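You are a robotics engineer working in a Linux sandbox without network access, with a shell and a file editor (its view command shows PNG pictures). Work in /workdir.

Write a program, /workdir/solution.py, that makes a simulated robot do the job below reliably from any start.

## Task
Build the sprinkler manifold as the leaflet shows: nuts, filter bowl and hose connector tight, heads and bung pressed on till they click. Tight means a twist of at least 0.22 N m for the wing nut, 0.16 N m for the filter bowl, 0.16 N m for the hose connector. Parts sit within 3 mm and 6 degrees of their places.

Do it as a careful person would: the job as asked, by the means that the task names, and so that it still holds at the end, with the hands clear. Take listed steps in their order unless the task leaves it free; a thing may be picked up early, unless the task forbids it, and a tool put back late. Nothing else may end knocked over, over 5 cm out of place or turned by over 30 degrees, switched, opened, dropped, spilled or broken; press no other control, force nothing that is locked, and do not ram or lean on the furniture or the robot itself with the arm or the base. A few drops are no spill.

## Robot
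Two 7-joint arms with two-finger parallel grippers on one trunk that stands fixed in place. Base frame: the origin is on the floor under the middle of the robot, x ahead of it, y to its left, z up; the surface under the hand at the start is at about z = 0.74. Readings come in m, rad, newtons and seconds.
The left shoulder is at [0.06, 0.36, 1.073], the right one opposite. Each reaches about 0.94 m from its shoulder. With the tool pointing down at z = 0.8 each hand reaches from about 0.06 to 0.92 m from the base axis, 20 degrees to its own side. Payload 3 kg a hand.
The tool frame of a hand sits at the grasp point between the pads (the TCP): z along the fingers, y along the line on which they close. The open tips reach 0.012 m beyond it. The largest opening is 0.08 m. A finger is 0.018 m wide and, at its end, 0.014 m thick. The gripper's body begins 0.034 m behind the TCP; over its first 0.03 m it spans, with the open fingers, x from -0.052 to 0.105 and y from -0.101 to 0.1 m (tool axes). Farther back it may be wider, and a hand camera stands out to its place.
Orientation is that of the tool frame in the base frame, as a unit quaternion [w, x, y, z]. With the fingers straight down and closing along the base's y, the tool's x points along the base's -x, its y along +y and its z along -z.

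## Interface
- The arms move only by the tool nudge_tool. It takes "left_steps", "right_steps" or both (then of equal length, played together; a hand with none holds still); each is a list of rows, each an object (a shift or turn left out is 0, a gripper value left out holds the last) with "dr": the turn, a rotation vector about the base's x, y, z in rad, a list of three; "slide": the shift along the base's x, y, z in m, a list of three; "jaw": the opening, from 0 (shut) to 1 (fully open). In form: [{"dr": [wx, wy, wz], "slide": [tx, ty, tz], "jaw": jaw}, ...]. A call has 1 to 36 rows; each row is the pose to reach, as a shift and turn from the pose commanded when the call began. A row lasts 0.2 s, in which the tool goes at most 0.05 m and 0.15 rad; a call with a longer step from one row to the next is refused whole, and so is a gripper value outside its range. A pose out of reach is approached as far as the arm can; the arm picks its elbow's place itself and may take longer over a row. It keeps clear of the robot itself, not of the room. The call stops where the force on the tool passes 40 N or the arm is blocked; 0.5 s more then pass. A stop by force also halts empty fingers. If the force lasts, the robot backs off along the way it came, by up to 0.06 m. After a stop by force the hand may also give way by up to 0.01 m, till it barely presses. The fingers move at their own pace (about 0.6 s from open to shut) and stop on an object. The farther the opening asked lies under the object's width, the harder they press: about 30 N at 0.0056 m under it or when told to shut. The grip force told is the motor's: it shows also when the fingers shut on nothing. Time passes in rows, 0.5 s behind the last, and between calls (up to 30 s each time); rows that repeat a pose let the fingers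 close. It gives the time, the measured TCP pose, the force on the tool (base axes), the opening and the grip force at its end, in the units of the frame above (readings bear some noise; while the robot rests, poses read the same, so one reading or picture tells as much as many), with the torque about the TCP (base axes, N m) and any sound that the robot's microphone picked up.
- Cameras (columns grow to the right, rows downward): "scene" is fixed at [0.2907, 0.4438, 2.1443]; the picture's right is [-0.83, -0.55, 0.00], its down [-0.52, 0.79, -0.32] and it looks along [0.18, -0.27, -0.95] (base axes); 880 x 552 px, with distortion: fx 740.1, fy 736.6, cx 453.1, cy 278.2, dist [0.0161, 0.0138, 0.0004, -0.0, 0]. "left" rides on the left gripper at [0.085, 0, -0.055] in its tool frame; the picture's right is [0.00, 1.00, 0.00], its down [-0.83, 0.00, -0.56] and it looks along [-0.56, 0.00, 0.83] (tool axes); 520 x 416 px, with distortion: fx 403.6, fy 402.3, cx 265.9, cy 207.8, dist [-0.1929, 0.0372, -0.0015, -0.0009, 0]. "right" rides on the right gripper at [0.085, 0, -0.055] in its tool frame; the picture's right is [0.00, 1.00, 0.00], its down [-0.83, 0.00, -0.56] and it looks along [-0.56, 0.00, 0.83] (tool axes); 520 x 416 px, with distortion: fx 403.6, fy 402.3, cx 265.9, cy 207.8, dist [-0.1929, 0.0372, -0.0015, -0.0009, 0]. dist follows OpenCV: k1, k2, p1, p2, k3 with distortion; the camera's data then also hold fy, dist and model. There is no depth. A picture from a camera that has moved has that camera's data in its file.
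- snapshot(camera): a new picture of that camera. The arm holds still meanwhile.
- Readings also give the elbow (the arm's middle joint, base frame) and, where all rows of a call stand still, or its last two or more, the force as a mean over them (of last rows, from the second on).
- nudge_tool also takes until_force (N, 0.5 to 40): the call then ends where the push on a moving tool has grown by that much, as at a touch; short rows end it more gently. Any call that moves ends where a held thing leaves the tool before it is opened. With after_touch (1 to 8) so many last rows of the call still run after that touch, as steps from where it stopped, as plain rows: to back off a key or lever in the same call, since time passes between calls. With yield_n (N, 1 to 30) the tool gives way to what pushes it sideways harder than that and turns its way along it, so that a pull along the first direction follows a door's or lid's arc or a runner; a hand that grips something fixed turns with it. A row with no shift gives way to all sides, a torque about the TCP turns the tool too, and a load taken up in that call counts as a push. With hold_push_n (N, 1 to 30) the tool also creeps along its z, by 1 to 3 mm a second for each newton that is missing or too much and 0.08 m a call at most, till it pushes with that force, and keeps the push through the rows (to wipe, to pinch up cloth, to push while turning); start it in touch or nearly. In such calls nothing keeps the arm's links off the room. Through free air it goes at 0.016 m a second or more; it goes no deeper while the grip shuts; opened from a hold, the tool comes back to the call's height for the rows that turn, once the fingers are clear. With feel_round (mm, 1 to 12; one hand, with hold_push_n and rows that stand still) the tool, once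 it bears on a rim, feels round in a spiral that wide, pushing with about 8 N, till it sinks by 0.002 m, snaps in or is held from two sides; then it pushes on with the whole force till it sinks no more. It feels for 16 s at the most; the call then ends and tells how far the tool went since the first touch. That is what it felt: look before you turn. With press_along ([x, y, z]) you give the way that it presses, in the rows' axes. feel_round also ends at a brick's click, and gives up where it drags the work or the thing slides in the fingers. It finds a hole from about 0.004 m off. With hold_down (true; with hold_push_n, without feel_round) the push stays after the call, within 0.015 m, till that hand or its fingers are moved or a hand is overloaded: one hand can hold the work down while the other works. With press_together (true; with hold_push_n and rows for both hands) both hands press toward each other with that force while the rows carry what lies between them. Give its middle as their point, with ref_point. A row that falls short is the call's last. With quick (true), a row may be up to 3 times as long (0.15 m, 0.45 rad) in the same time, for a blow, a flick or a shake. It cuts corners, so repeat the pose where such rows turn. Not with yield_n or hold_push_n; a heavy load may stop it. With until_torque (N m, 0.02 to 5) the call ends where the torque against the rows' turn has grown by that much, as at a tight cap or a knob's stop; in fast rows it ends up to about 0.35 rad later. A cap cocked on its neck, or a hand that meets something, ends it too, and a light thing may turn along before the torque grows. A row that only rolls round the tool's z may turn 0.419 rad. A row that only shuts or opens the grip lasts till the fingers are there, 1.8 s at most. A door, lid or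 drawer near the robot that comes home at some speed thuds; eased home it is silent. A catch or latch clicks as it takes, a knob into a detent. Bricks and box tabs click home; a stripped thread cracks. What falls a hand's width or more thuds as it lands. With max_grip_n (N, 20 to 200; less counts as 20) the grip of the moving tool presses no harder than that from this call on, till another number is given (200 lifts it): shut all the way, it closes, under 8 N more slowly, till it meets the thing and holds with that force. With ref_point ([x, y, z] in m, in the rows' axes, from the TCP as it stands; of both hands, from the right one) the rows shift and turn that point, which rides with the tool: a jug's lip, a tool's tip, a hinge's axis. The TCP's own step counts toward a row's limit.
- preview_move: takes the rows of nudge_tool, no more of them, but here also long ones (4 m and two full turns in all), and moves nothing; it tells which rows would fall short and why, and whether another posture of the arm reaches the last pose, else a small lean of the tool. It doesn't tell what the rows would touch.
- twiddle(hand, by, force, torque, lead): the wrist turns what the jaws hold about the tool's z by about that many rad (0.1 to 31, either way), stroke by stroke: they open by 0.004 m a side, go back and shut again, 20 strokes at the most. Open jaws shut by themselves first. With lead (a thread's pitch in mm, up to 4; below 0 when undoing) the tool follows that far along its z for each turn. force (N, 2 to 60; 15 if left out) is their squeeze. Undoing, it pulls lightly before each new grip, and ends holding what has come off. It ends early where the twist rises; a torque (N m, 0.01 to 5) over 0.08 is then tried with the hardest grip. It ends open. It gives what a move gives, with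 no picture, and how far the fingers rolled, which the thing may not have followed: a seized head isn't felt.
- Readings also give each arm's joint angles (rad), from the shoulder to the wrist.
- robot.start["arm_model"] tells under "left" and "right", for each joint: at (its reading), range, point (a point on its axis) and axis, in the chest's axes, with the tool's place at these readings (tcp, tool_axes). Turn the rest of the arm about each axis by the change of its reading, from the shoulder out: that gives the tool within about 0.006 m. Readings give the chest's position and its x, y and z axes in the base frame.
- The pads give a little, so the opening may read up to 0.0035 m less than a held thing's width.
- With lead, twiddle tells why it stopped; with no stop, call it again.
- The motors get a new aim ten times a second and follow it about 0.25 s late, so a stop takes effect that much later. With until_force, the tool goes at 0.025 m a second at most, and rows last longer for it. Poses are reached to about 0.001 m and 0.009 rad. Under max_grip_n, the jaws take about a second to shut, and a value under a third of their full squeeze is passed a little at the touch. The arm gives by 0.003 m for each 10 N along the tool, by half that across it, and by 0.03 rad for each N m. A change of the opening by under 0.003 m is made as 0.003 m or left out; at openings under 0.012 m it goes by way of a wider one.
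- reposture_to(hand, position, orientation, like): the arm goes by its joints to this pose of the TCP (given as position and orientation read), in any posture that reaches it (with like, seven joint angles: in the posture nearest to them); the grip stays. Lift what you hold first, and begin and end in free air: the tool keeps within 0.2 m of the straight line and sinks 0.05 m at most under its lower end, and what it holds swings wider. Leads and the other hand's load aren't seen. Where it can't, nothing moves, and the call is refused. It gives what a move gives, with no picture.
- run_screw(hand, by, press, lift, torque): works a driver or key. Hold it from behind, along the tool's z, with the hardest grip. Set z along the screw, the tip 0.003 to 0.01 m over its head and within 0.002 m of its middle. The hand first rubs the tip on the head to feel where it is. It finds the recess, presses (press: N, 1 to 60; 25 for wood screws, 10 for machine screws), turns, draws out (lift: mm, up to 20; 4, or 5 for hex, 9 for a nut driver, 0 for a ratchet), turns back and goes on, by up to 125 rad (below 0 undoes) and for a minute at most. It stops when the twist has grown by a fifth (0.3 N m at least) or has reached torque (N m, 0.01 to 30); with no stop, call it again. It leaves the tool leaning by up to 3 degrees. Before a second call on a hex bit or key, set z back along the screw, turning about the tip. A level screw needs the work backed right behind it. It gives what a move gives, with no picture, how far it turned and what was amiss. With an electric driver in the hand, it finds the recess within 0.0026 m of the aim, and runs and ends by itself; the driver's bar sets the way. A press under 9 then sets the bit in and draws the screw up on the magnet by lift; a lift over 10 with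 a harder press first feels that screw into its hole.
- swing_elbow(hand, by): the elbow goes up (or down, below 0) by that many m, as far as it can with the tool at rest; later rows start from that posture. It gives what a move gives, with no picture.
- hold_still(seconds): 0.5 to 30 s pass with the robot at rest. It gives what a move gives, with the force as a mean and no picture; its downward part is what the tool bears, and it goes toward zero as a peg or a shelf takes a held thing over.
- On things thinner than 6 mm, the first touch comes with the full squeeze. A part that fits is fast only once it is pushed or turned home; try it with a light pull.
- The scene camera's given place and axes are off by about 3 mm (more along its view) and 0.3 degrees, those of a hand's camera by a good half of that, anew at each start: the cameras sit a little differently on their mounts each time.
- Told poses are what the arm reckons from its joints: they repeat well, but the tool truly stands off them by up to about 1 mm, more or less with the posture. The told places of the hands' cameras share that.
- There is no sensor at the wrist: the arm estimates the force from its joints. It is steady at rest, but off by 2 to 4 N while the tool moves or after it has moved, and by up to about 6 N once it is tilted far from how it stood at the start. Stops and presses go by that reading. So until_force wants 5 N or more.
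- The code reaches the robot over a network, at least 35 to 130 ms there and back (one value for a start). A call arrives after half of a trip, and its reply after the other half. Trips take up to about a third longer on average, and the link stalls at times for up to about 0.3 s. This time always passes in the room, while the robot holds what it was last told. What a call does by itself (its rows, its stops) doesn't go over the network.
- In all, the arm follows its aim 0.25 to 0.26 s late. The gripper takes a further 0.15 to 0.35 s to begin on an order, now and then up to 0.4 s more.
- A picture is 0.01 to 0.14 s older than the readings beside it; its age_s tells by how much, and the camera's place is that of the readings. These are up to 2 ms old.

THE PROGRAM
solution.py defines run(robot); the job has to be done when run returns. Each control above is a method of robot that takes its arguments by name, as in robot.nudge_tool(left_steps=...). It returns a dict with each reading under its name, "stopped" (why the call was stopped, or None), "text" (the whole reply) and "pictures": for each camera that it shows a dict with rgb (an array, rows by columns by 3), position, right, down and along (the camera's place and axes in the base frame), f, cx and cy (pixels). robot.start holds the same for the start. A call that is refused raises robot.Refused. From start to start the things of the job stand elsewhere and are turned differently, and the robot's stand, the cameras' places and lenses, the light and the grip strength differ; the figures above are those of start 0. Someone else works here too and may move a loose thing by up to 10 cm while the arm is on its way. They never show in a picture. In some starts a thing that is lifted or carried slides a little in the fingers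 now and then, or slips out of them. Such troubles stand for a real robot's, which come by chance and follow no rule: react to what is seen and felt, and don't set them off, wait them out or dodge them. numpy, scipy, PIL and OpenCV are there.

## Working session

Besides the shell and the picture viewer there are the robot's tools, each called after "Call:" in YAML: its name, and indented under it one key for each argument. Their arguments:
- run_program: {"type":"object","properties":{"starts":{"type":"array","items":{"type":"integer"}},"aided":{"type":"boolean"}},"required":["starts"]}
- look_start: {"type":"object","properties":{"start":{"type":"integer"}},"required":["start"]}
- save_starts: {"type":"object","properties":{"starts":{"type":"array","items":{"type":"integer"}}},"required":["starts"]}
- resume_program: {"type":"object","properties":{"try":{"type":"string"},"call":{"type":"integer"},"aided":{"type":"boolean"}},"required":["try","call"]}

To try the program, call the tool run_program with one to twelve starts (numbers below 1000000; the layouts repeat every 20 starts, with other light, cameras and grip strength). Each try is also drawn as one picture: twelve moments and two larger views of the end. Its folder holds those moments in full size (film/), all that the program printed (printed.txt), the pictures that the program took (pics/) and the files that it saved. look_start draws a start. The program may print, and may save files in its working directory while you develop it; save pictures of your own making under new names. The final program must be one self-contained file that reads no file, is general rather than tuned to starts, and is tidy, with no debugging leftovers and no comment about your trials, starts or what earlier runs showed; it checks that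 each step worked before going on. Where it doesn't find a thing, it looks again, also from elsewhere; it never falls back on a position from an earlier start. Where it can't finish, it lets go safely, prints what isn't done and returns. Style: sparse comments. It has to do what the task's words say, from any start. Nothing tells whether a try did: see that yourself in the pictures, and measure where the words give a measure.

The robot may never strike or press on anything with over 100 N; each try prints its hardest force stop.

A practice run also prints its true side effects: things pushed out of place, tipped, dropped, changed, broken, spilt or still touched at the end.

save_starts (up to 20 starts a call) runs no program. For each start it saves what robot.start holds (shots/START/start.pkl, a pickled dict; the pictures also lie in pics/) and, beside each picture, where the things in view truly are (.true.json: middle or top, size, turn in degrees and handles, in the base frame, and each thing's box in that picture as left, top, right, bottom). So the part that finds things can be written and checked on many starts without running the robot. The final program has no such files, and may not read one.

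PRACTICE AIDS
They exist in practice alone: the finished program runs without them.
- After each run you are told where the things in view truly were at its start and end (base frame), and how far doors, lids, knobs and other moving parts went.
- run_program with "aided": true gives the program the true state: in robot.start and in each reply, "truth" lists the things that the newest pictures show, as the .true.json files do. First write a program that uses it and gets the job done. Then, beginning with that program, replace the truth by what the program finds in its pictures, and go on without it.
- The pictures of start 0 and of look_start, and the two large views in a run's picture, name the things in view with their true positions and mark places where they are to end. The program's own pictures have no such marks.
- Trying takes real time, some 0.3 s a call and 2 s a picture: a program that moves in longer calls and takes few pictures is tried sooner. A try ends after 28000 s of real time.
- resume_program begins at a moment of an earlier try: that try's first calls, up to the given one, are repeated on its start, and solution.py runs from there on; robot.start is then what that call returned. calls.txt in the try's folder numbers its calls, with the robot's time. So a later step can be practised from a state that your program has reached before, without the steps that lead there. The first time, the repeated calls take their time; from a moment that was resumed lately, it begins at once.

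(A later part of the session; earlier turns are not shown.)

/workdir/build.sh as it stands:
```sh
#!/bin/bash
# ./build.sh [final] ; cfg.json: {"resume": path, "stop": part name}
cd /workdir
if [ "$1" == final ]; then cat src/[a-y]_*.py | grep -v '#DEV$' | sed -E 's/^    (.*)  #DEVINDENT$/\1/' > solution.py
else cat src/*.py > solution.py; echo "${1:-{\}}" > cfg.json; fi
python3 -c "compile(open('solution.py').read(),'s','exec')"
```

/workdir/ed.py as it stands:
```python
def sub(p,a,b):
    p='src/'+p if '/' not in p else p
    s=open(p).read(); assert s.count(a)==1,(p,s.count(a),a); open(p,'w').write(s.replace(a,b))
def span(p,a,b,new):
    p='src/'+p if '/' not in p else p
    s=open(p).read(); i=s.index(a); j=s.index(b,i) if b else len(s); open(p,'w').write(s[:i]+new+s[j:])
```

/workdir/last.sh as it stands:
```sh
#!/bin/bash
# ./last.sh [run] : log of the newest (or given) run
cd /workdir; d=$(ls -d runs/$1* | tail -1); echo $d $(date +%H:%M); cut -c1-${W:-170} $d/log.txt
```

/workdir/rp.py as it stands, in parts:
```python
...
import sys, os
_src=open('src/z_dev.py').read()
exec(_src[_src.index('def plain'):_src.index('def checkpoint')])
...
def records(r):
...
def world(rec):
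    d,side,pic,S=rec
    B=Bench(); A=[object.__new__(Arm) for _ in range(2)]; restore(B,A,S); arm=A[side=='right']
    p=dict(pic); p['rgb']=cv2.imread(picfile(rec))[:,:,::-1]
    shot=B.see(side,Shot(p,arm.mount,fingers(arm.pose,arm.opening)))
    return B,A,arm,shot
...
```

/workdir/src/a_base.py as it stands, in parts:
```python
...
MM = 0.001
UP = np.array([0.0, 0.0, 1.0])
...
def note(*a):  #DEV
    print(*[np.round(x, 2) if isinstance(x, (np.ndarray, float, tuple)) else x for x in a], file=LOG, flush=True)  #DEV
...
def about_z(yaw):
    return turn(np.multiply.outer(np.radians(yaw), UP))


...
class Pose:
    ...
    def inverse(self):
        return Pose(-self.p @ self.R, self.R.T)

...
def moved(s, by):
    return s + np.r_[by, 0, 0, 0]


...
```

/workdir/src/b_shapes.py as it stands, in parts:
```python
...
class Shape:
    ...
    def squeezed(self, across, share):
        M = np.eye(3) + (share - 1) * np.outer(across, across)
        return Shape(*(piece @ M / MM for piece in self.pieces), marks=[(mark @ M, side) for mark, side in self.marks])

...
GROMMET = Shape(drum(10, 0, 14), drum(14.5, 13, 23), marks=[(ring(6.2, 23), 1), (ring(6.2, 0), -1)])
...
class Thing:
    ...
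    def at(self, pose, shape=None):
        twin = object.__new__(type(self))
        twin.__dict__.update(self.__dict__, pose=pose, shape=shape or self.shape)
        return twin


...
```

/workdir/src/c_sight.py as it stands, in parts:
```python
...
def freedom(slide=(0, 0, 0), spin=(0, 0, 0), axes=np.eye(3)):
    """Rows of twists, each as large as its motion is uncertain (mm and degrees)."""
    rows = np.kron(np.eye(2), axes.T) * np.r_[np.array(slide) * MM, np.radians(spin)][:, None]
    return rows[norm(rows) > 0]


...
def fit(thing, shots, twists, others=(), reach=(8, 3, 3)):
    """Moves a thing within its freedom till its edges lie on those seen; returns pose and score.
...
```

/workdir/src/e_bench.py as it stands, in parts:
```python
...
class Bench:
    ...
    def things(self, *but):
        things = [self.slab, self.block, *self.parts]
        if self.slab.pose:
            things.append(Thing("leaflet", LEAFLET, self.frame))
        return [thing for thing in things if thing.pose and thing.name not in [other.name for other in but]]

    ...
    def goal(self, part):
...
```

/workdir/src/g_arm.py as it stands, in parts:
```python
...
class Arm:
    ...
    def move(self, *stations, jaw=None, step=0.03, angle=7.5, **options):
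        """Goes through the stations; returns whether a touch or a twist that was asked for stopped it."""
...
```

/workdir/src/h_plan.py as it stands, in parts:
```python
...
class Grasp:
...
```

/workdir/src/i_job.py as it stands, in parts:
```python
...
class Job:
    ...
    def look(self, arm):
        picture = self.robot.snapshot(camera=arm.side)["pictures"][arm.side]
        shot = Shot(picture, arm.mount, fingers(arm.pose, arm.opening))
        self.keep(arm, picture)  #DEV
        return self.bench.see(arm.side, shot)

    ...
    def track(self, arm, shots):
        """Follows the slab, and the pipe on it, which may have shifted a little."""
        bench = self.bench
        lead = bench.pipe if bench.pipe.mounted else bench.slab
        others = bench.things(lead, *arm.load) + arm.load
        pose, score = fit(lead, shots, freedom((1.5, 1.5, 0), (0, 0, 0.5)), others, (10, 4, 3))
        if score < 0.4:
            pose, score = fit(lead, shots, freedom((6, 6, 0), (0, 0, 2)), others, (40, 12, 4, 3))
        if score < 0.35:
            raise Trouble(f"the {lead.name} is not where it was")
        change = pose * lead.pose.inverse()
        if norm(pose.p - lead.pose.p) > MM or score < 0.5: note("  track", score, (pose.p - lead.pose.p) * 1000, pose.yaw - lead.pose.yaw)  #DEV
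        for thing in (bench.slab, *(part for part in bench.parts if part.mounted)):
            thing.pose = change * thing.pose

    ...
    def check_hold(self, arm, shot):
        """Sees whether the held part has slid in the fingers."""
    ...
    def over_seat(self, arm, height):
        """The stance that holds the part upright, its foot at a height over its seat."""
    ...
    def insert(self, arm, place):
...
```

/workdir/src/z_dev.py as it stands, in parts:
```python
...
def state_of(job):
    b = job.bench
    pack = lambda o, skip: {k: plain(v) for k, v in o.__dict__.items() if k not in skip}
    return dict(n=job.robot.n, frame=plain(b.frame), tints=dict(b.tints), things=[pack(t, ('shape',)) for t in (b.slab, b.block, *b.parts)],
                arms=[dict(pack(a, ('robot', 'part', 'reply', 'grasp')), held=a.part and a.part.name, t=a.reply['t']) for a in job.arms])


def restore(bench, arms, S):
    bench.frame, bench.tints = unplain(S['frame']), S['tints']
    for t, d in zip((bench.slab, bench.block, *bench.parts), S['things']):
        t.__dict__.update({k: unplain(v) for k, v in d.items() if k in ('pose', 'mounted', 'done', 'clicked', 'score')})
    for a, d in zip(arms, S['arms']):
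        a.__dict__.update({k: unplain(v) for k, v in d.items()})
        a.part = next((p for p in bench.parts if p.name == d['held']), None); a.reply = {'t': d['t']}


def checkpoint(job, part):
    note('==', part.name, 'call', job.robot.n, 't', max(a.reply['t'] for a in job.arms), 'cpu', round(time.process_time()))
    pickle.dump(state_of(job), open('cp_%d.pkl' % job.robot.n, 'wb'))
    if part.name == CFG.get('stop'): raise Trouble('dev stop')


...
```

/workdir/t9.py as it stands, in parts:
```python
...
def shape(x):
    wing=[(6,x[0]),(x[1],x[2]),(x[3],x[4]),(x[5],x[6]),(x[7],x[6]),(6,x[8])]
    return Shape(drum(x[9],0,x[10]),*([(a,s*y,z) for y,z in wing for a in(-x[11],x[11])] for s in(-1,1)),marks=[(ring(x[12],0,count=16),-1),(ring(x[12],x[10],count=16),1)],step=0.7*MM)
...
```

View /workdir/v/a.png

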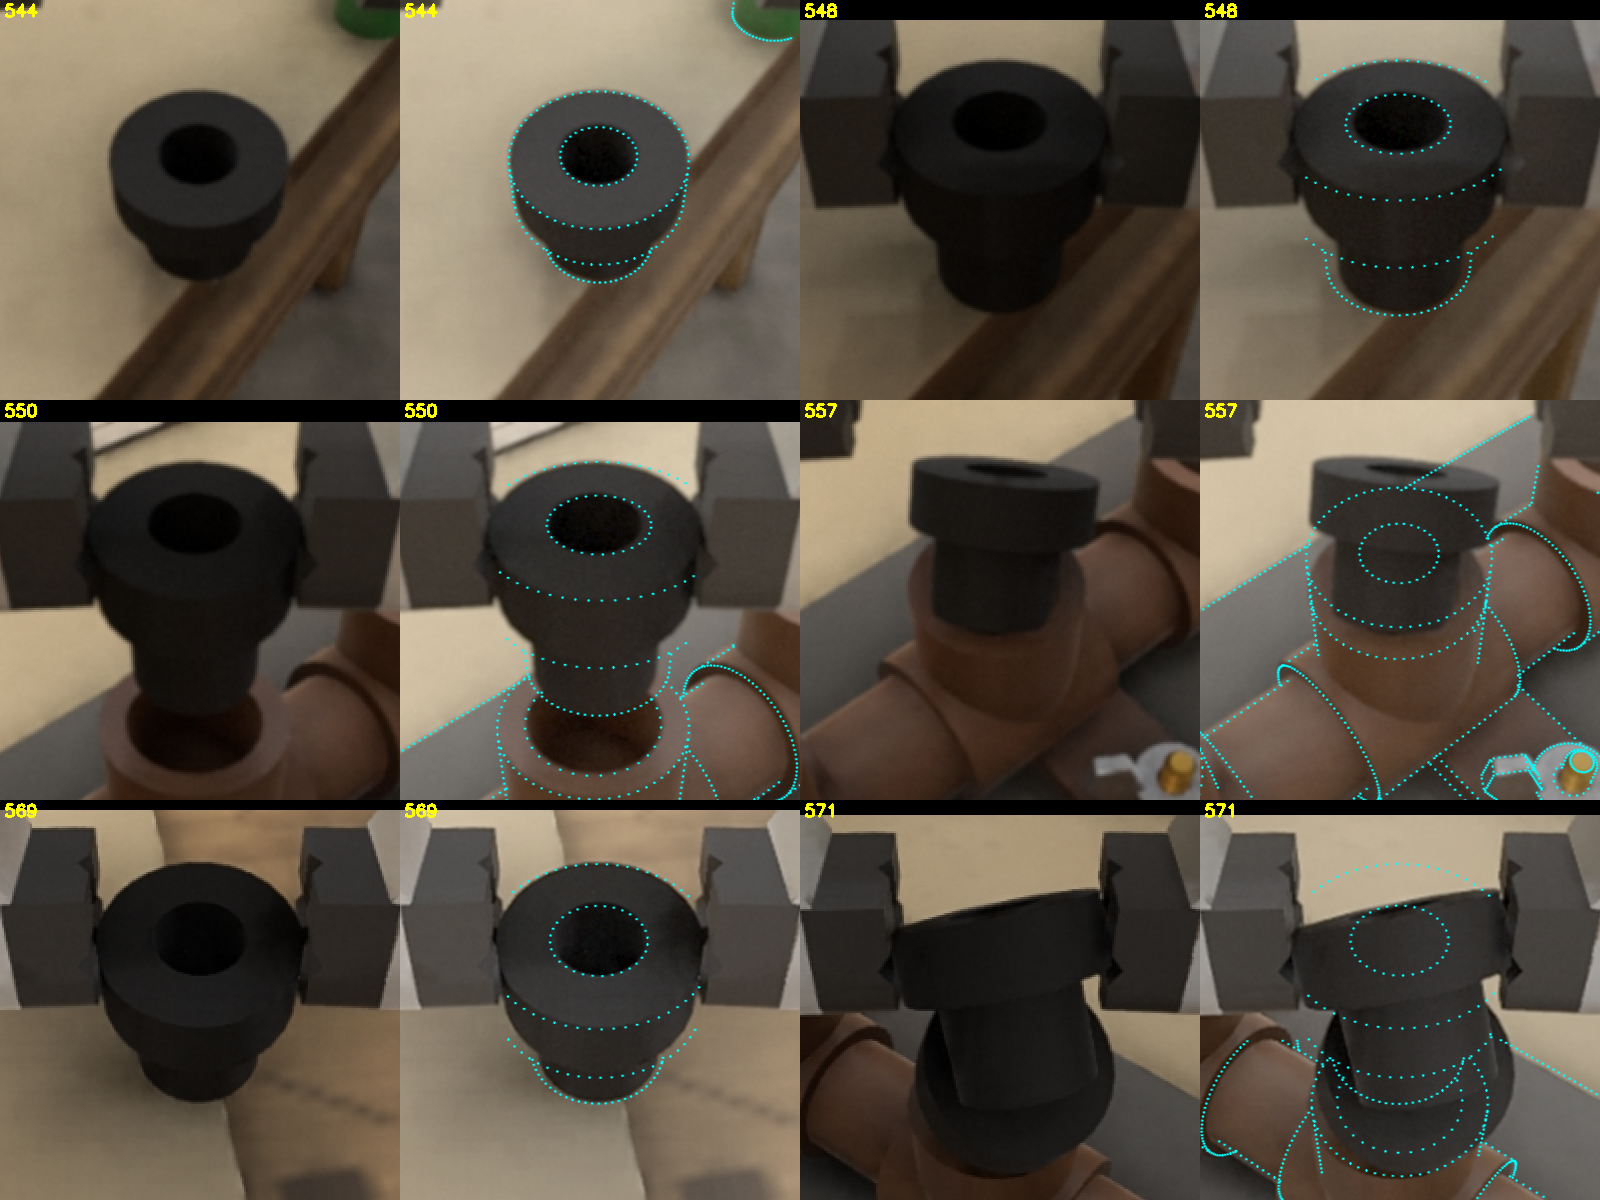

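```bash
cd /workdir && cat > /tmp/e.py <<'EOF'
from ed import *
sub('z_dev.py',"a.reply = {'t': d['t']}","""a.reply = {'t': d['t']}
        a.grasp = a.part and Grasp(a, a.at, a.hold, None, 0, 0, a.part.shape.squeezed(a.hold.R[1], a.opening / .029) if a.part.shape is GROMMET else a.part.shape, 0.7)""")
EOF
./py /tmp/e.py; ./py rp.py 033 588,626,648,697 "medium riser's grommet" 70 ro
```

```text
(no output)
```

View /workdir/v/a.png

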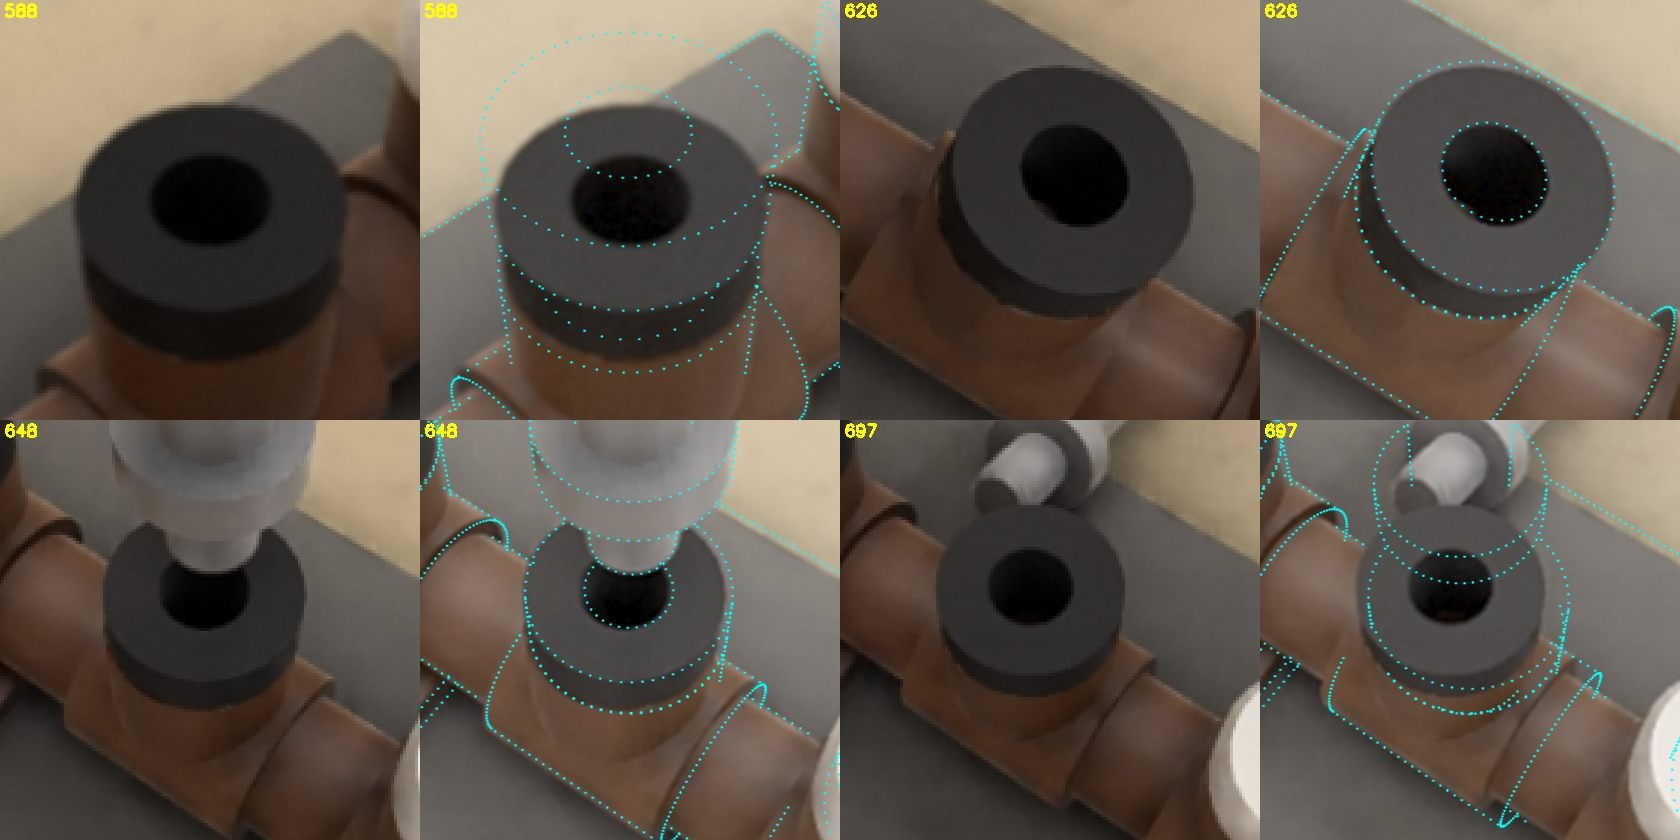

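```bash
cd /workdir && cat > /tmp/e.py <<'EOF'
from ed import *
sub('z_dev.py',"held=a.part and a.part.name,","held=a.part and a.part.name, g=a.part and (a.grasp.stance, a.grasp.point, a.grasp.width, a.grasp.score),")
span('z_dev.py',"        a.grasp = a.part and","\n\ndef checkpoint","""        if a.part:
            g = d.get('g') or (a.at, np.array([0, 0, a.part.grip[0]]), a.part.grip[1], 0.7)
            a.grasp = Grasp(a, g[0], a.hold, g[1], g[2], 0, a.part.shape.squeezed(a.hold.R[1], a.opening / .029) if a.part.shape is GROMMET else a.part.shape, g[3])
""")
EOF
./py /tmp/e.py
cat > cp.py <<'EOF'
"""./py cp.py RUN call : checkpoint file from a snapshot record"""
from rp import *
d,_,_,S=records(sys.argv[1])[int(sys.argv[2])]
pickle.dump(S,open('%s/cp_%s.pkl'%(d,sys.argv[2]),'wb')); print(d)
EOF
./py cp.py 033 648
cat > x4.py <<'EOF'
def experiment(job):
    B=job.bench; arm=job.arms[1]; p=arm.part
    shot=job.look(arm); job.check_hold(arm,shot); job.track(arm,[shot])
    rim=p.rim-p.seat[2]
    s=job.over_seat(arm,rim+0.002)
    arm.move(s,step=0.004); arm.touching=True
    rng=np.random.default_rng(0)
    for k in range(45):
        off=rng.uniform(-1.1,1.1,2)*MM
        arm.move(moved(s,[*off,0]))
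        a=((arm.pose*arm.hold).p-B.goal(p).p)*1000
        t=arm.move(moved(s,[*off,-0.0045]),step=0.0007,until_force=6)
        b=((arm.pose*arm.hold).p-B.goal(p).p)*1000
        note(k,off*1000,a,b,t,arm.force)
        if k<2: job.look(arm)
        arm.move(np.r_[arm.at[:2],s[2:]])
    raise SystemExit
EOF
./build.sh '{"resume":"/workdir/runs/033_start3/cp_648.pkl","exp":"x4.py"}'
```

```text
runs/033_start3
```

Call:
resume_program:
  try: "033_start3"
  call: 648

```text
start 3: the program ran to its end; ended at 1580 s after 139 calls; force stops 0; side effects: herb line riser2 is still touched; picture: runs/034_start3/film.png
truly, at the start (base frame, m): manifold pipe middle [0.5, 0.001, 0.775], turned -95.0 degrees; rubber grommet middle [0.45, -0.403, 0.763], turned -4.0 degrees; long riser middle [0.655, -0.308, 0.818], turned -95.0 degrees; rubber grommet middle [0.427, -0.283, 0.763], turned -141.0 degrees; short riser middle [0.609, -0.33, 0.792], turned -18.0 degrees; rubber grommet middle [0.519, -0.45, 0.763], turned -9.0 degrees; medium riser middle [0.661, -0.249, 0.808], turned -95.0 degrees; filter screen middle [0.604, 0.317, 0.779], turned 92.0 degrees; wing nut middle [0.568, 0.244, 0.759], turned -169.0 degrees; wing nut middle [0.484, 0.299, 0.759], turned 69.0 degrees; red sprinkler head middle [0.595, -0.376, 0.765], turned 173.0 degrees; green sprinkler head middle [0.423, -0.357, 0.765], turned -102.0 degrees; blue sprinkler head middle [0.701, -0.443, 0.765], turned -123.0 degrees; filter bowl middle [0.698, 0.404, 0.773], turned -138.0 degrees; hose connector middle [0.527, 0.364, 0.768], turned 47.0 degrees; flushing bung middle [0.538, 0.202, 0.765], turned -119.0 degrees
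truly, at the end (base frame, m): manifold pipe middle [0.635, -0.011, 0.8], turned -95.0 degrees; rubber grommet middle [0.65, 0.009, 0.821], turned -65.0 degrees; long riser middle [0.655, -0.308, 0.818], turned -95.0 degrees; rubber grommet middle [0.645, -0.046, 0.821], turned -123.0 degrees; short riser middle [0.645, -0.046, 0.854], turned -165.0 degrees; rubber grommet middle [0.64, -0.101, 0.821], turned 52.0 degrees; medium riser middle [0.637, -0.104, 0.885], turned -105.0 degrees; wing nut middle [0.607, -0.054, 0.792], turned 53.0 degrees; wing nut middle [0.616, 0.037, 0.792], turned -119.0 degrees; red sprinkler head middle [0.595, -0.376, 0.765], turned 173.0 degrees; green sprinkler head middle [0.423, -0.357, 0.765], turned -102.0 degrees; blue sprinkler head middle [0.701, -0.443, 0.765], turned -123.0 degrees; filter bowl middle [0.655, 0.069, 0.845], turned -41.0 degrees; hose connector middle [0.66, 0.127, 0.833], turned 61.0 degrees; flushing bung middle [0.635, -0.15, 0.822], turned -149.0 degrees; mounting slab middle [0.647, -0.012, 0.775], turned -95.0 degrees
```

```bash
cd /workdir && ./last.sh | head -60
```

```text
runs/034_start3 23:29
[649]  hold 0.7 [-0.13  0.05 -0.07] 0.7 [-0.3   0.05 -0.04] -0.06 [0.92 0.82]
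0 [ 0.3  -0.51] [-0.15 -0.97 21.01] [ 0.2  -0.81 18.11] False [-1.9  1.1  5.5]
[653]1 [-1.01 -1.06] [-1.25 -0.67 21.11] [-1.2  -0.61 18.51] False [-1.9  1.1  4.3]
[657]2 [0.69 0.91] [ 0.45  0.33 21.21] [ 0.95  0.73 18.31] True [-2.5  1.5  0.1]
3 [0.23 0.5 ] [-0.12  0.74 20.41] [ 0.08  0.64 18.21] True [-1.4  0.5  1.6]
4 [0.1  0.96] [-0.62  1.54 21.21] [-0.52  1.64 18.31] False [-2.8  0.3  3.8]
5 [ 0.69 -1.09] [ 0.18 -1.06 20.91] [ 0.67 -0.97 18.21] False [-2.4 -0.2  4.4]
6 [ 0.79 -1.03] [ 0.48 -0.76 21.31] [ 0.58 -0.86 18.31] True [-0.7  0.2  2.6]
7 [ 0.51 -0.71] [ 0.55 -0.49 20.31] [ 0.45 -0.59 18.21] False [-2.4  1.2  5.5]
8 [0.8  0.09] [ 1.35  0.01 21.11] [ 1.19  0.25 18.42] True [-1.6  1.5  1.6]
9 [-0.44 -0.17] [-0.79 -0.49 20.51] [-0.69 -0.29 18.21] False [-1.3  0.6  5.3]
10 [-1.04 -0.83] [-1.19 -1.39 20.81] [-0.99 -1.49 18.31] True [-0.6  1.  -0.4]
11 [0.38 0.32] [-0.99  0.71 20.61] [-0.43  0.85 18.21] True [-0.6  1.6  1.6]
12 [ 0.25 -0.26] [ 0.84 -0.98 20.81] [ 1.04 -0.58 18.31] False [-0.7  0.5  5.2]
13 [1.09 1.06] [ 1.6   1.47 20.71] [ 1.65  1.01 18.41] False [-1.1  1.5  5.1]
14 [0.41 0.33] [ 0.84  0.42 20.81] [ 0.73  0.23 18.41] False [-2.7  0.8  4.8]
15 [ 0.41 -0.24] [ 0.8   0.37 20.91] [ 1.   -0.33 18.31] True [-1.9  0.   1.7]
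16 [-0.8   0.49] [-1.28  0.81 20.51] [-1.18  0.71 18.31] True [-0.7 -0.5  2. ]
17 [ 0.06 -0.42] [ 0.41 -0.15 20.62] [ 0.51 -0.25 18.12] True [-1.6  0.5  0.6]
18 [-0.03  0.86] [ 0.32  0.71 21.51] [ 0.06  0.75 18.31] False [-2.7  0.3  6. ]
19 [ 0.95 -0.31] [ 0.62  0.01 21.01] [ 0.56  0.05 18.31] False [-1.5  0.5  3.3]
20 [ 0.16 -0.39] [-0.28 -0.79 21.01] [-0.04 -0.55 18.31] False [-1.4 -0.2  4.3]
21 [ 0.21 -0.36] [ 0.02 -0.39 21.21] [ 0.02 -0.29 18.31] True [-0.7  0.9  0.3]
22 [-0.24  0.86] [-0.11  0.08 20.31] [-0.26  0.24 18.41] True [-1.5  0.9  1. ]
23 [-0.6   0.27] [-0.88  0.07 20.31] [-0.88  0.27 18.21] True [-0.7  1.6  0.3]
24 [-0.92  0.73] [ 0.02  0.77 20.61] [ 0.07  1.03 18.11] False [-1.5  1.3  2.7]
25 [ 0.63 -0.57] [ 0.92 -0.33 20.91] [ 1.02 -0.43 18.31] False [-2.6 -0.5  4.2]
26 [ 0.83 -0.97] [ 1.02 -0.13 21.51] [ 1.12 -0.13 18.31] True [-1.6  0.9  0.4]
27 [-0.36 -0.77] [-0.28 -1.02 20.31] [-0.34 -1.06 18.31] True [-0.8  2.   0.5]
28 [-0.11  0.65] [-0.18  0.48 20.51] [ 0.02  0.68 17.51] False [-0.7  0.2  4.7]
29 [-0.59 -0.99] [-0.18 -0.82 20.71] [-0.03 -0.88 18.21] False [-1.1  1.3  5.7]
30 [-0.21 -0.66] [-0.48 -1.12 20.81] [-0.04 -0.66 18.31] False [-2.7  0.6  4.7]
31 [-0.9   0.18] [-0.78  0.08 20.51] [-0.54  0.14 18.31] False [-2.3  0.5  5.4]
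32 [-0.44  0.38] [-0.58  0.08 21.11] [-0.74  0.14 18.31] False [-2.1  0.2  4.6]
33 [-0.66  0.97] [-0.58  0.38 21.01] [-0.18  0.48 18.51] False [-2.6  0.9  5.1]
34 [-0.3  -0.87] [-0.48 -1.12 20.91] [-0.54 -0.86 18.31] False [-2.8  1.   3.9]
35 [0.28 0.94] [ 0.22  0.78 20.91] [ 0.26  1.24 18.31] False [-2.2  0.5  4.6]
36 [-0.13  1.  ] [ 0.22  1.08 21.11] [ 0.36  1.04 18.21] False [-2.3  2.3  5. ]
37 [-0.   -0.16] [ 0.62 -0.52 21.21] [ 0.46 -0.46 18.21] False [-1.3  1.2  6.1]
38 [0.26 1.09] [ 0.42  1.08 21.21] [ 0.56  0.94 18.21] False [-1.7  1.8  4.6]
39 [ 0.99 -0.09] [ 1.42  0.18 21.41] [ 1.42 -0.12 18.01] True [-1.6  2.1  1.9]
40 [ 0.57 -0.01] [-0.05 -0.64 21.71] [ 0.65 -0.46 18.11] True [-1.   2.   1.8]
41 [0.06 0.63] [-0.05  1.24 21.11] [-0.35  0.64 18.21] False [-1.3  1.7  3.4]
42 [-0.19  0.52] [-0.35  0.64 21.21] [-0.25  0.54 18.21] False [-1.1  1.8  4.3]
43 [0.46 0.95] [-0.25  0.54 21.11] [ 0.45  1.04 18.11] True [-1.5  0.8  3.6]
44 [-0.85  0.5 ] [-1.45  0.44 21.31] [-1.55  0.46 18.11] False [-2.2 -0.2  5.8]
```

```bash
cd /workdir && ./py rp.py 034 649,653,657 "medium riser's grommet" 45 ro; ls runs/034_start3 runs/034_start3/film runs/034_start3/pics | tail -40; cp v/a.png v/b.png; ./py rp.py 034 653 "" 0 ro
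```

```text
runs/034_start3:
calls.txt
film
film.png
log.txt
pics
printed.txt
shots.pkl
solution.py

runs/034_start3/film:
00_1161s.png
01_1222s.png
02_1222s.png
03_1290s.png
04_1290s.png
05_1359s.png
06_1359s.png
07_1430s.png
08_1430s.png
09_1506s.png
10_1506s.png
11_1580s.png

runs/034_start3/pics:
714_right.json
714_right.png
715_right.json
715_right.png
719_right.json
719_right.png
723_right.json
723_right.png
```

View /workdir/v/b.png

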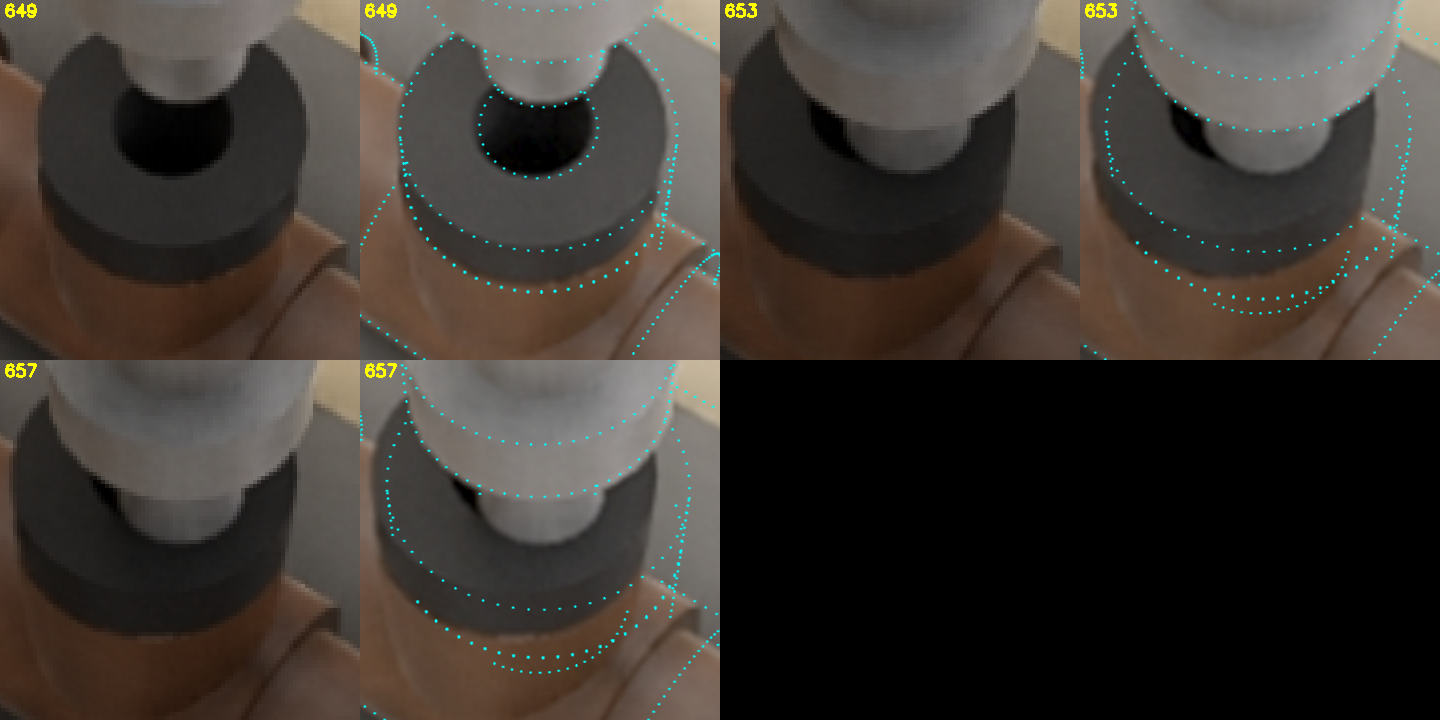

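View /workdir/v/a.png

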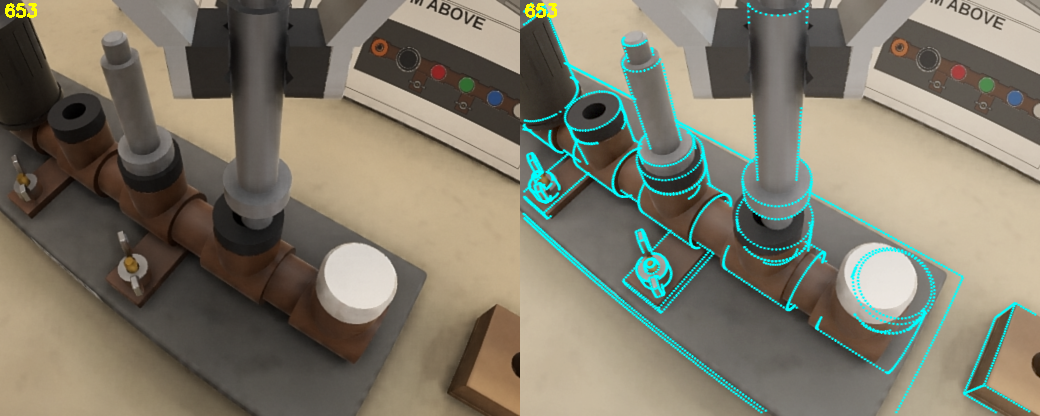

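```bash
cd /workdir && cat > t11.py <<'EOF'
from rp import *
for run,calls in (('033',[550,557,563,575,582,588,601,608,614,626,635,648]),('034',[649,653,657])):
    R=records(run)
    for k in calls:
        B,A,arm,shot=world(R[k])
        lead=B.pipe; others=B.things(lead,*arm.load)+arm.load
        pose,score=fit(lead,[shot],freedom((1.5,1.5,0),(0,0,.5)),others,(10,4,3))
        p2,s2=fit(lead,[shot],freedom((4,4,0),(0,0,.5)),others,(25,10,4,3))
        p3,s3=fit(lead.at(p2),[shot],freedom((2,2,2),(0,0,.5)),others,(4,3,3,3))
        print(k,arm.side,round(arm.at[3]),(lead.pose.p*1000).round(1),round(lead.pose.yaw,2),'|',(pose.p*1000).round(1)[:2],round(pose.yaw,2),round(score,2),'|',(p2.p*1000).round(1)[:2],round(p2.yaw,2),round(s2,2),'|',(p3.p*1000).round(1),round(p3.yaw,2),round(s3,2),'slab',(B.slab.pose.p*1000).round(1)[:2])
EOF
./py t11.py; ./py rp.py 034 649,653 "" 0 o; ./py - <<'EOF'
import cv2
a=cv2.imread('v/a.png'); cv2.imwrite('v/a.png',cv2.resize(a,None,fx=1.6,fy=1.6))
EOF
```

```text
550 left -45 [647.7 -10.6 776.8] -95.15 | [647.7 -11.1] -95.28 0.6 | [647.7 -11.1] -95.28 0.6 | [647.6 -11.  777.2] -95.28 0.61 slab [647.3 -11.4]
557 left -45 [647.7 -11.1 776.8] -95.28 | [647.7 -11.1] -95.33 0.61 | [647.7 -11.1] -95.33 0.61 | [647.5 -11.  777.3] -95.31 0.63 slab [647.3 -11.9]
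563 right 30 [647.7 -11.1 776.8] -95.33 | [647.2 -10.6] -95.06 0.61 | [647.2 -10.6] -95.05 0.62 | [647.  -10.7 777.3] -95.01 0.65 slab [647.3 -11.9]
575 right 45 [647.2 -10.6 776.8] -95.06 | [646.8 -10.5] -95.01 0.67 | [646.8 -10.5] -95.0 0.67 | [646.9 -10.3 776.4] -94.97 0.69 slab [646.8 -11.4]
582 right 45 [646.8 -10.5 776.8] -95.01 | [647.2 -10.1] -94.99 0.65 | [647.2 -10.1] -95.0 0.65 | [647.2 -10.1 776.8] -95.0 0.65 slab [646.4 -11.3]
588 left -45 [647.2 -10.1 776.8] -94.99 | [647.9 -11. ] -95.22 0.55 | [647.9 -11.1] -95.25 0.56 | [647.7 -10.9 777.7] -95.27 0.6 slab [646.8 -10.9]
601 right -60 [647.9 -11.  776.8] -95.22 | [647.6 -10.7] -95.1 0.62 | [647.6 -10.7] -95.11 0.62 | [647.6 -10.6 777. ] -95.09 0.63 slab [647.4 -11.8]
608 right -60 [647.6 -10.7 776.8] -95.1 | [647.4 -10.6] -95.07 0.6 | [647.4 -10.6] -95.07 0.6 | [647.4 -10.5 777. ] -95.07 0.6 slab [647.2 -11.5]
614 right 60 [647.4 -10.6 776.8] -95.07 | [647.5 -10.5] -94.94 0.64 | [647.5 -10.5] -94.94 0.64 | [647.6 -10.5 776.8] -94.89 0.64 slab [647.  -11.4]
626 right 30 [647.5 -10.5 776.8] -94.94 | [647.4 -10.5] -95.0 0.64 | [647.4 -10.5] -95.0 0.64 | [647.3 -10.5 776.9] -95.02 0.64 slab [647.1 -11.3]
635 right 30 [647.4 -10.5 776.8] -95.02 | [647.4 -10.3] -95.05 0.64 | [647.4 -10.3] -95.05 0.64 | [647.6 -10.2 776.2] -95.05 0.65 slab [646.9 -11.3]
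648 right 30 [647.4 -10.3 776.8] -95.09 | [647.4  -9.7] -95.22 0.56 | [647.4  -9.6] -95.22 0.56 | [648.   -8.8 774.9] -95.16 0.62 slab [647.  -11.1]
649 right 30 [647.4 -10.3 776.8] -95.09 | [647.7  -9.5] -95.2 0.57 | [647.7  -9.4] -95.21 0.57 | [648.3  -8.6 775. ] -95.16 0.63 slab [647.  -11.1]
653 right 30 [647.7  -9.5 776.8] -95.32 | [648.  -8.] -95.46 0.41 | [648.   -7.7] -95.45 0.43 | [648.7  -7.2 775.1] -95.5 0.47 slab [647.2 -10.3]
657 right 30 [647.7  -9.5 776.8] -95.32 | [647.8  -8.2] -95.42 0.41 | [647.9  -7.9] -95.41 0.43 | [648.6  -7.3 775. ] -95.44 0.46 slab [647.2 -10.3]
```

View /workdir/v/a.png

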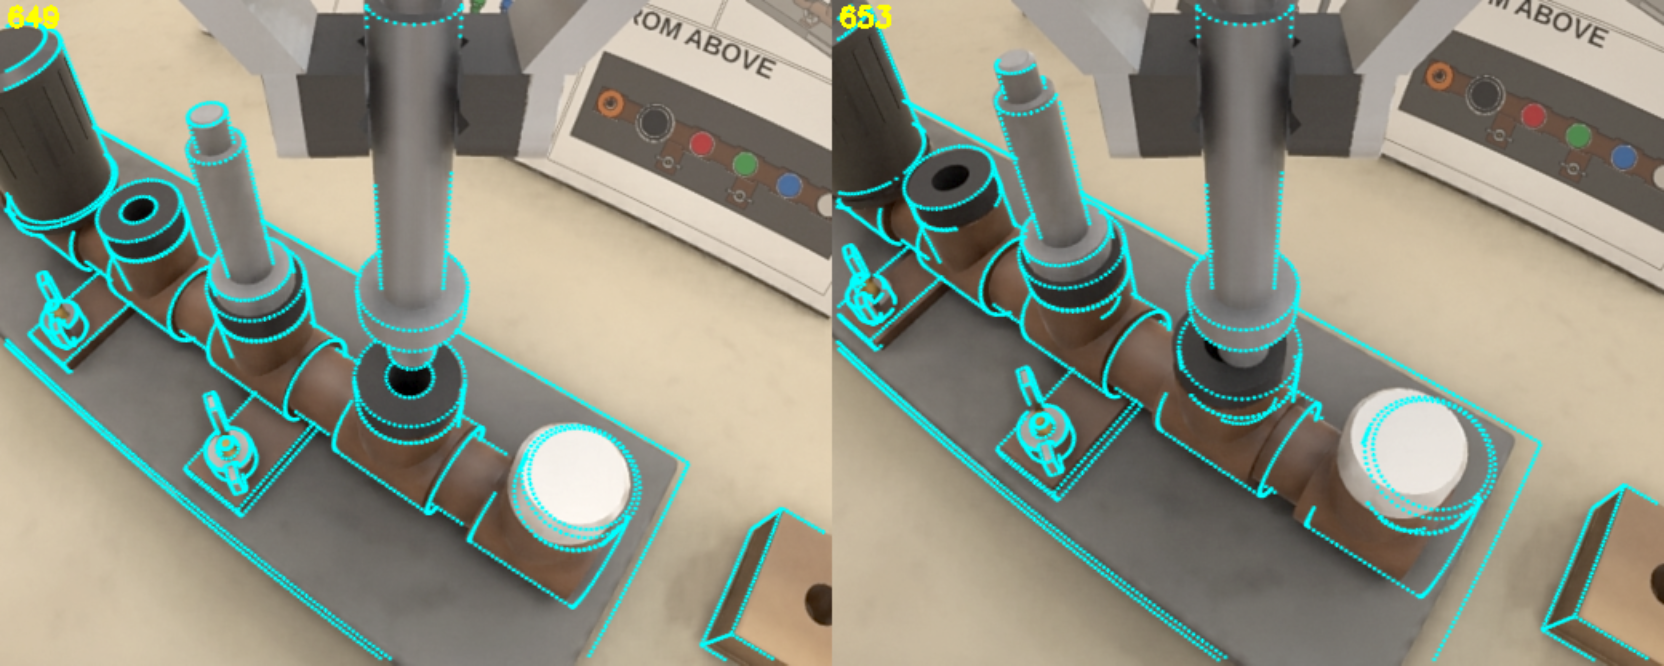

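```bash
cd /workdir && ./py - <<'EOF'
from rp import *
for k in (649,653):
    B,A,arm,shot=world(records('034')[k]); print(np.linalg.svd(B.pipe.pose.R)[1])
EOF
cat > /tmp/e.py <<'EOF'
from ed import *
sub('i_job.py',"""        change = pose * lead.pose.inverse()
""","""        change = Pose(pose.p, about_z(pose.yaw - lead.pose.yaw)) * Pose(-lead.pose.p)
""")
EOF
./py /tmp/e.py
cat > x4.py <<'EOF'
def experiment(job):
    B=job.bench; arm=job.arms[1]; p=arm.part
    for t in B.things():
        if t.name!='leaflet' and t is not p: t.pose=Pose(t.pose.p,Rotation.from_matrix(t.pose.R).as_matrix())
    for t in B.parts[3:]:
        if t.mounted: t.pose=B.goal(t)
    job.insert(arm,moved(arm.at,-0.031*UP))
    return True
EOF
./build.sh '{"resume":"/workdir/runs/033_start3/cp_648.pkl","exp":"x4.py"}'
```

```text
[1.01638009 1.01085486 0.99735871]
[1.04994958 1.03291936 0.99209703]
```

Call:
resume_program:
  try: "033_start3"
  call: 648

```text
start 3: the program ran to its end; ended at 1699 s after 140 calls; force stops 0; side effects: none; picture: runs/035_start3/film.png
truly, at the start (base frame, m): manifold pipe middle [0.5, 0.001, 0.775], turned -95.0 degrees; rubber grommet middle [0.45, -0.403, 0.763], turned -4.0 degrees; long riser middle [0.655, -0.308, 0.818], turned -95.0 degrees; rubber grommet middle [0.427, -0.283, 0.763], turned -141.0 degrees; short riser middle [0.609, -0.33, 0.792], turned -18.0 degrees; rubber grommet middle [0.519, -0.45, 0.763], turned -9.0 degrees; medium riser middle [0.661, -0.249, 0.808], turned -95.0 degrees; filter screen middle [0.604, 0.317, 0.779], turned 92.0 degrees; wing nut middle [0.568, 0.244, 0.759], turned -169.0 degrees; wing nut middle [0.484, 0.299, 0.759], turned 69.0 degrees; red sprinkler head middle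 [0.595, -0.376, 0.765], turned 173.0 degrees; green sprinkler head middle [0.423, -0.357, 0.765], turned -102.0 degrees; blue sprinkler head middle [0.701, -0.443, 0.765], turned -123.0 degrees; filter bowl middle [0.698, 0.404, 0.773], turned -138.0 degrees; hose connector middle [0.527, 0.364, 0.768], turned 47.0 degrees; flushing bung middle [0.538, 0.202, 0.765], turned -119.0 degrees
truly, at the end (base frame, m): manifold pipe middle [0.635, -0.011, 0.8], turned -95.0 degrees; rubber grommet middle [0.65, 0.009, 0.821], turned -66.0 degrees; long riser middle [0.65, 0.01, 0.874], turned -67.0 degrees; rubber grommet middle [0.645, -0.046, 0.821], turned -123.0 degrees; short riser middle [0.644, -0.046, 0.854], turned -165.0 degrees; rubber grommet middle [0.64, -0.101, 0.821], turned 52.0 degrees; medium riser middle [0.639, -0.101, 0.864], turned -105.0 degrees; wing nut middle [0.608, -0.054, 0.792], turned 53.0 degrees; wing nut middle [0.616, 0.038, 0.792], turned -119.0 degrees; red sprinkler head middle [0.65, 0.009, 0.938], turned -159.0 degrees; green sprinkler head middle [0.644, -0.046, 0.898], turned -118.0 degrees; blue sprinkler head middle [0.64, -0.101, 0.918], turned -94.0 degrees; filter bowl middle [0.655, 0.069, 0.845], turned -41.0 degrees; hose connector middle [0.66, 0.127, 0.833], turned 61.0 degrees; flushing bung middle [0.635, -0.15, 0.822], turned -149.0 degrees; riser block middle [0.655, -0.308, 0.764], turned -95.0 degrees
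not done: []
```

```bash
cd /workdir && ./last.sh | head -100
```

```text
runs/035_start3 23:46
[650]  hold 0.72 [0.1  0.05 0.07] 0.72 [0.05 0.05 0.16] -0.05 [0.91 0.82]
  lag [-0.52  0.48 -0.23]
  push 7 14.77 [ 0.88 -0.32] [0 0] [-2.2  1.6  0.7]
  push 13 12.47 [ 0.28 -0.02] [0 0] [-1.9  1.1  1.1]
  push 20 0.07 [ 1.38 -0.02] [0 0] [-0.2  1.8  1.7]
  push 27 -0.03 [ 0.98 -0.12] [0 0] [1.7 3.2 1.8]
== medium riser call 658 t 1430.8 cpu 1
[661][662]  seen 0.65 0.98 [-0.1   0.03 -1.3 ] -4.93 t 1434.8
== long riser call 662 t 1434.8 cpu 1
[664][666] inspect long riser [(0.81, 0, 0, [294.0, 35.0, 66.0]), (0.81, 0, 0, [294.0, 35.0, 66.0])]
 move long riser right 0/0 30/0 8.46 True 0
[668]  hover 0.78 [0.85 0.97] [-0.45 -0.43 -0.11]
[672]  picked 0.8 13.2 [-0.33 -0.21  0.15]
[674]  hold 0.74 [-0.09 -0.15 -0.06] 0.75 [-0.   -0.15 -0.2 ] 0.02 [0.88 0.82]
  lag [-0.07  0.07  0.23]
  push 7 15.73 [0.13 0.17] [0 0] [-0.5  0.7  1.4]
  push 13 13.73 [0.63 0.17] [0 0] [-0.8  1.2  1. ]
  push 20 0.03 [1.13 0.47] [0 0] [-0.7  0.2  1.2]
  push 27 0.03 [1.63 0.57] [0 0] [-2.5  0.3  4.5]
[683]  seen 0.71 0.91 [ 0.05 -0.    1.05] -4.85 t 1479.7
== green head call 683 t 1479.7 cpu 3
[686][688] inspect green head [(0.86, 0, 0, [364.0, -192.0, 13.0])]
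 move green head left -60/10 -75/10 7.78 True 0
[691]  hover 0.68 [0.98 1.  ] [ 0.11 -0.38  0.15]
[695]  picked 0.67 24.2 [-0.62  0.09 -0.3 ]
[697]  hold 0.73 [-0.23  0.07 -0.21] 0.74 [ 0.42  0.06 -0.73] 0.15 [0.63 0.78]
  riser 0.6 [-0.17  0.38 57.3 ]
  lag [-0.02  0.17 -0.07]
  push 7 6.63 [ 0.98 -0.43] [0 0] [ 0.5 -0.3 -0.4]
  push 13 4.63 [ 0.08 -0.33] [0 0] [ 1.3 -2.  -0.8]
   heard snap 1523.5
  push 20 0.22 [ 0.78 -0.53] [0 0] [ 1.5 -0.3  1.4]
[705]  seen 0.63 0.99 [-0.12  0.02  0.29] -5.11 t 1525.7
== blue head call 705 t 1525.7 cpu 4
[708][710] inspect blue head [(0.86, 0, 0, [424.0, 92.0, 13.0])]
 move blue head right 0/0 30/0 8.31 True 0
[712]  hover 0.72 [0.98 1.  ] [-0.15  0.01 -0.04]
[716]  picked 0.57 24.7 [ 0.76  0.12 -0.07]
[718]  hold 0.61 [-0.26 -0.12 -0.24] 0.64 [ 0.46 -0.11 -0.73] 0.99 [0.98 0.81]
  riser 0.62 [ 0.61  0.32 57.3 ]
  lag [ 0.11 -0.04  0.5 ]
  push 7 6.91 [ 0.41 -0.24] [0 0] [-1.6  1.7  1.5]
  push 13 5.6 [ 0.71 -0.04] [0 0] [-1.7  1.1  2. ]
   heard snap 1565.9
  push 20 1.31 [0.21 0.16] [0 0] [0.  2.  0.9]
[726]  seen 0.75 0.98 [-0.   -0.18  0.06] -4.94 t 1568.4
== red head call 726 t 1568.4 cpu 5
[728][730] inspect red head [(0.85, 0, 0, [368.0, -19.0, 13.0])]
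 move red head right 0/0 30/0 7.81 True 0
[732]  hover 0.7 [1. 1.] [-0.04 -0.12 -0.01]
[736]  picked 0.58 24.5 [-0.12  0.25  0.15]
[738]  hold 0.68 [-0.12 -0.11 -0.13] 0.7 [ 0.5  -0.1  -0.52] 0.67 [0.93 0.81]
  riser 0.67 [ 0.08 -0.01 57.3 ]
  lag [ 0.31  0.34 -0.05]
  push 7 7.95 [0.41 0.24] [0 0] [-1.8  1.2 -0.1]
  push 13 7.75 [-0.09 -0.06] [0 0] [-1.8  2.2  1.6]
  push 20 7.95 [0.61 0.24] [0 0] [-1.9  2.4  2.1]
  push 7 8.15 [ 0.21 -0.36] [1.2 0. ] [-1.5  1.3  0.8]
  push 13 8.15 [0.31 0.04] [1.2 0. ] [-1.9  0.4  1.8]
  push 20 8.15 [ 1.11 -0.56] [1.2 0. ] [-2.4  2.5  1.1]
  push 7 8.25 [0.01 0.64] [0.6  1.04] [-2.1  1.8  0.9]
  push 13 8.15 [-0.09  0.34] [0.6  1.04] [-1.9  2.3  0.6]
  push 20 7.95 [1.01 1.14] [0.6  1.04] [-2.6  0.7  1.4]
  push 7 8.05 [-1.39  1.34] [-0.6   1.04] [-1.4  2.   1.1]
  push 13 8.05 [-1.39  0.34] [-0.6   1.04] [-1.4  2.1  1.3]
  push 20 7.95 [-1.59  1.14] [-0.6   1.04] [-1.1  1.   1.8]
  push 7 8.25 [-0.79 -0.16] [-1.2  0. ] [-2.3  2.5  2.3]
  push 13 8.25 [-0.69 -0.06] [-1.2  0. ] [-1.4  2.3  1.5]
  push 20 7.75 [-0.99  0.64] [-1.2  0. ] [-1.9  1.7  2.9]
  push 7 7.65 [-1.39 -0.96] [-0.6  -1.04] [-1.5  0.6  0.9]
  push 13 7.65 [-1.59 -1.26] [-0.6  -1.04] [-0.9  0.8  1.4]
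  push 20 7.75 [0.41 0.14] [-0.6  -1.04] [-1.7  1.   2.8]
  push 7 7.85 [ 1.41 -0.06] [ 0.6  -1.04] [-0.6  2.7  2.3]
  push 13 7.65 [ 1.91 -0.96] [ 0.6  -1.04] [-2.3  2.4  1.2]
  push 20 7.75 [ 1.71 -0.46] [ 0.6  -1.04] [-2.4  1.4  2.1]
  push 7 7.85 [ 1.81 -0.26] [2.4 0. ] [-1.7  3.   0.9]
  push 13 7.85 [ 1.51 -0.56] [2.4 0. ] [-0.5  1.9  0.7]
  push 20 7.95 [2.61 0.74] [2.4 0. ] [-0.9  0.   2.7]
  push 7 5.05 [1.91 1.94] [1.2  2.08] [-2.3  1.2  2.6]
  push 13 4.05 [2.21 1.94] [1.2  2.08] [-0.8  0.8  1.1]
  push 20 1.45 [1.21 2.44] [1.2  2.08] [-0.9  1.7 -0.5]
   heard snap 1692.2
  push 27 -0.95 [1.01 3.54] [1.2  2.08] [-1.3  0.4  2.2]
[787]  seen 0.73 0.93 [-0.23  0.1  -0.13] -4.86 t 1694.5
```

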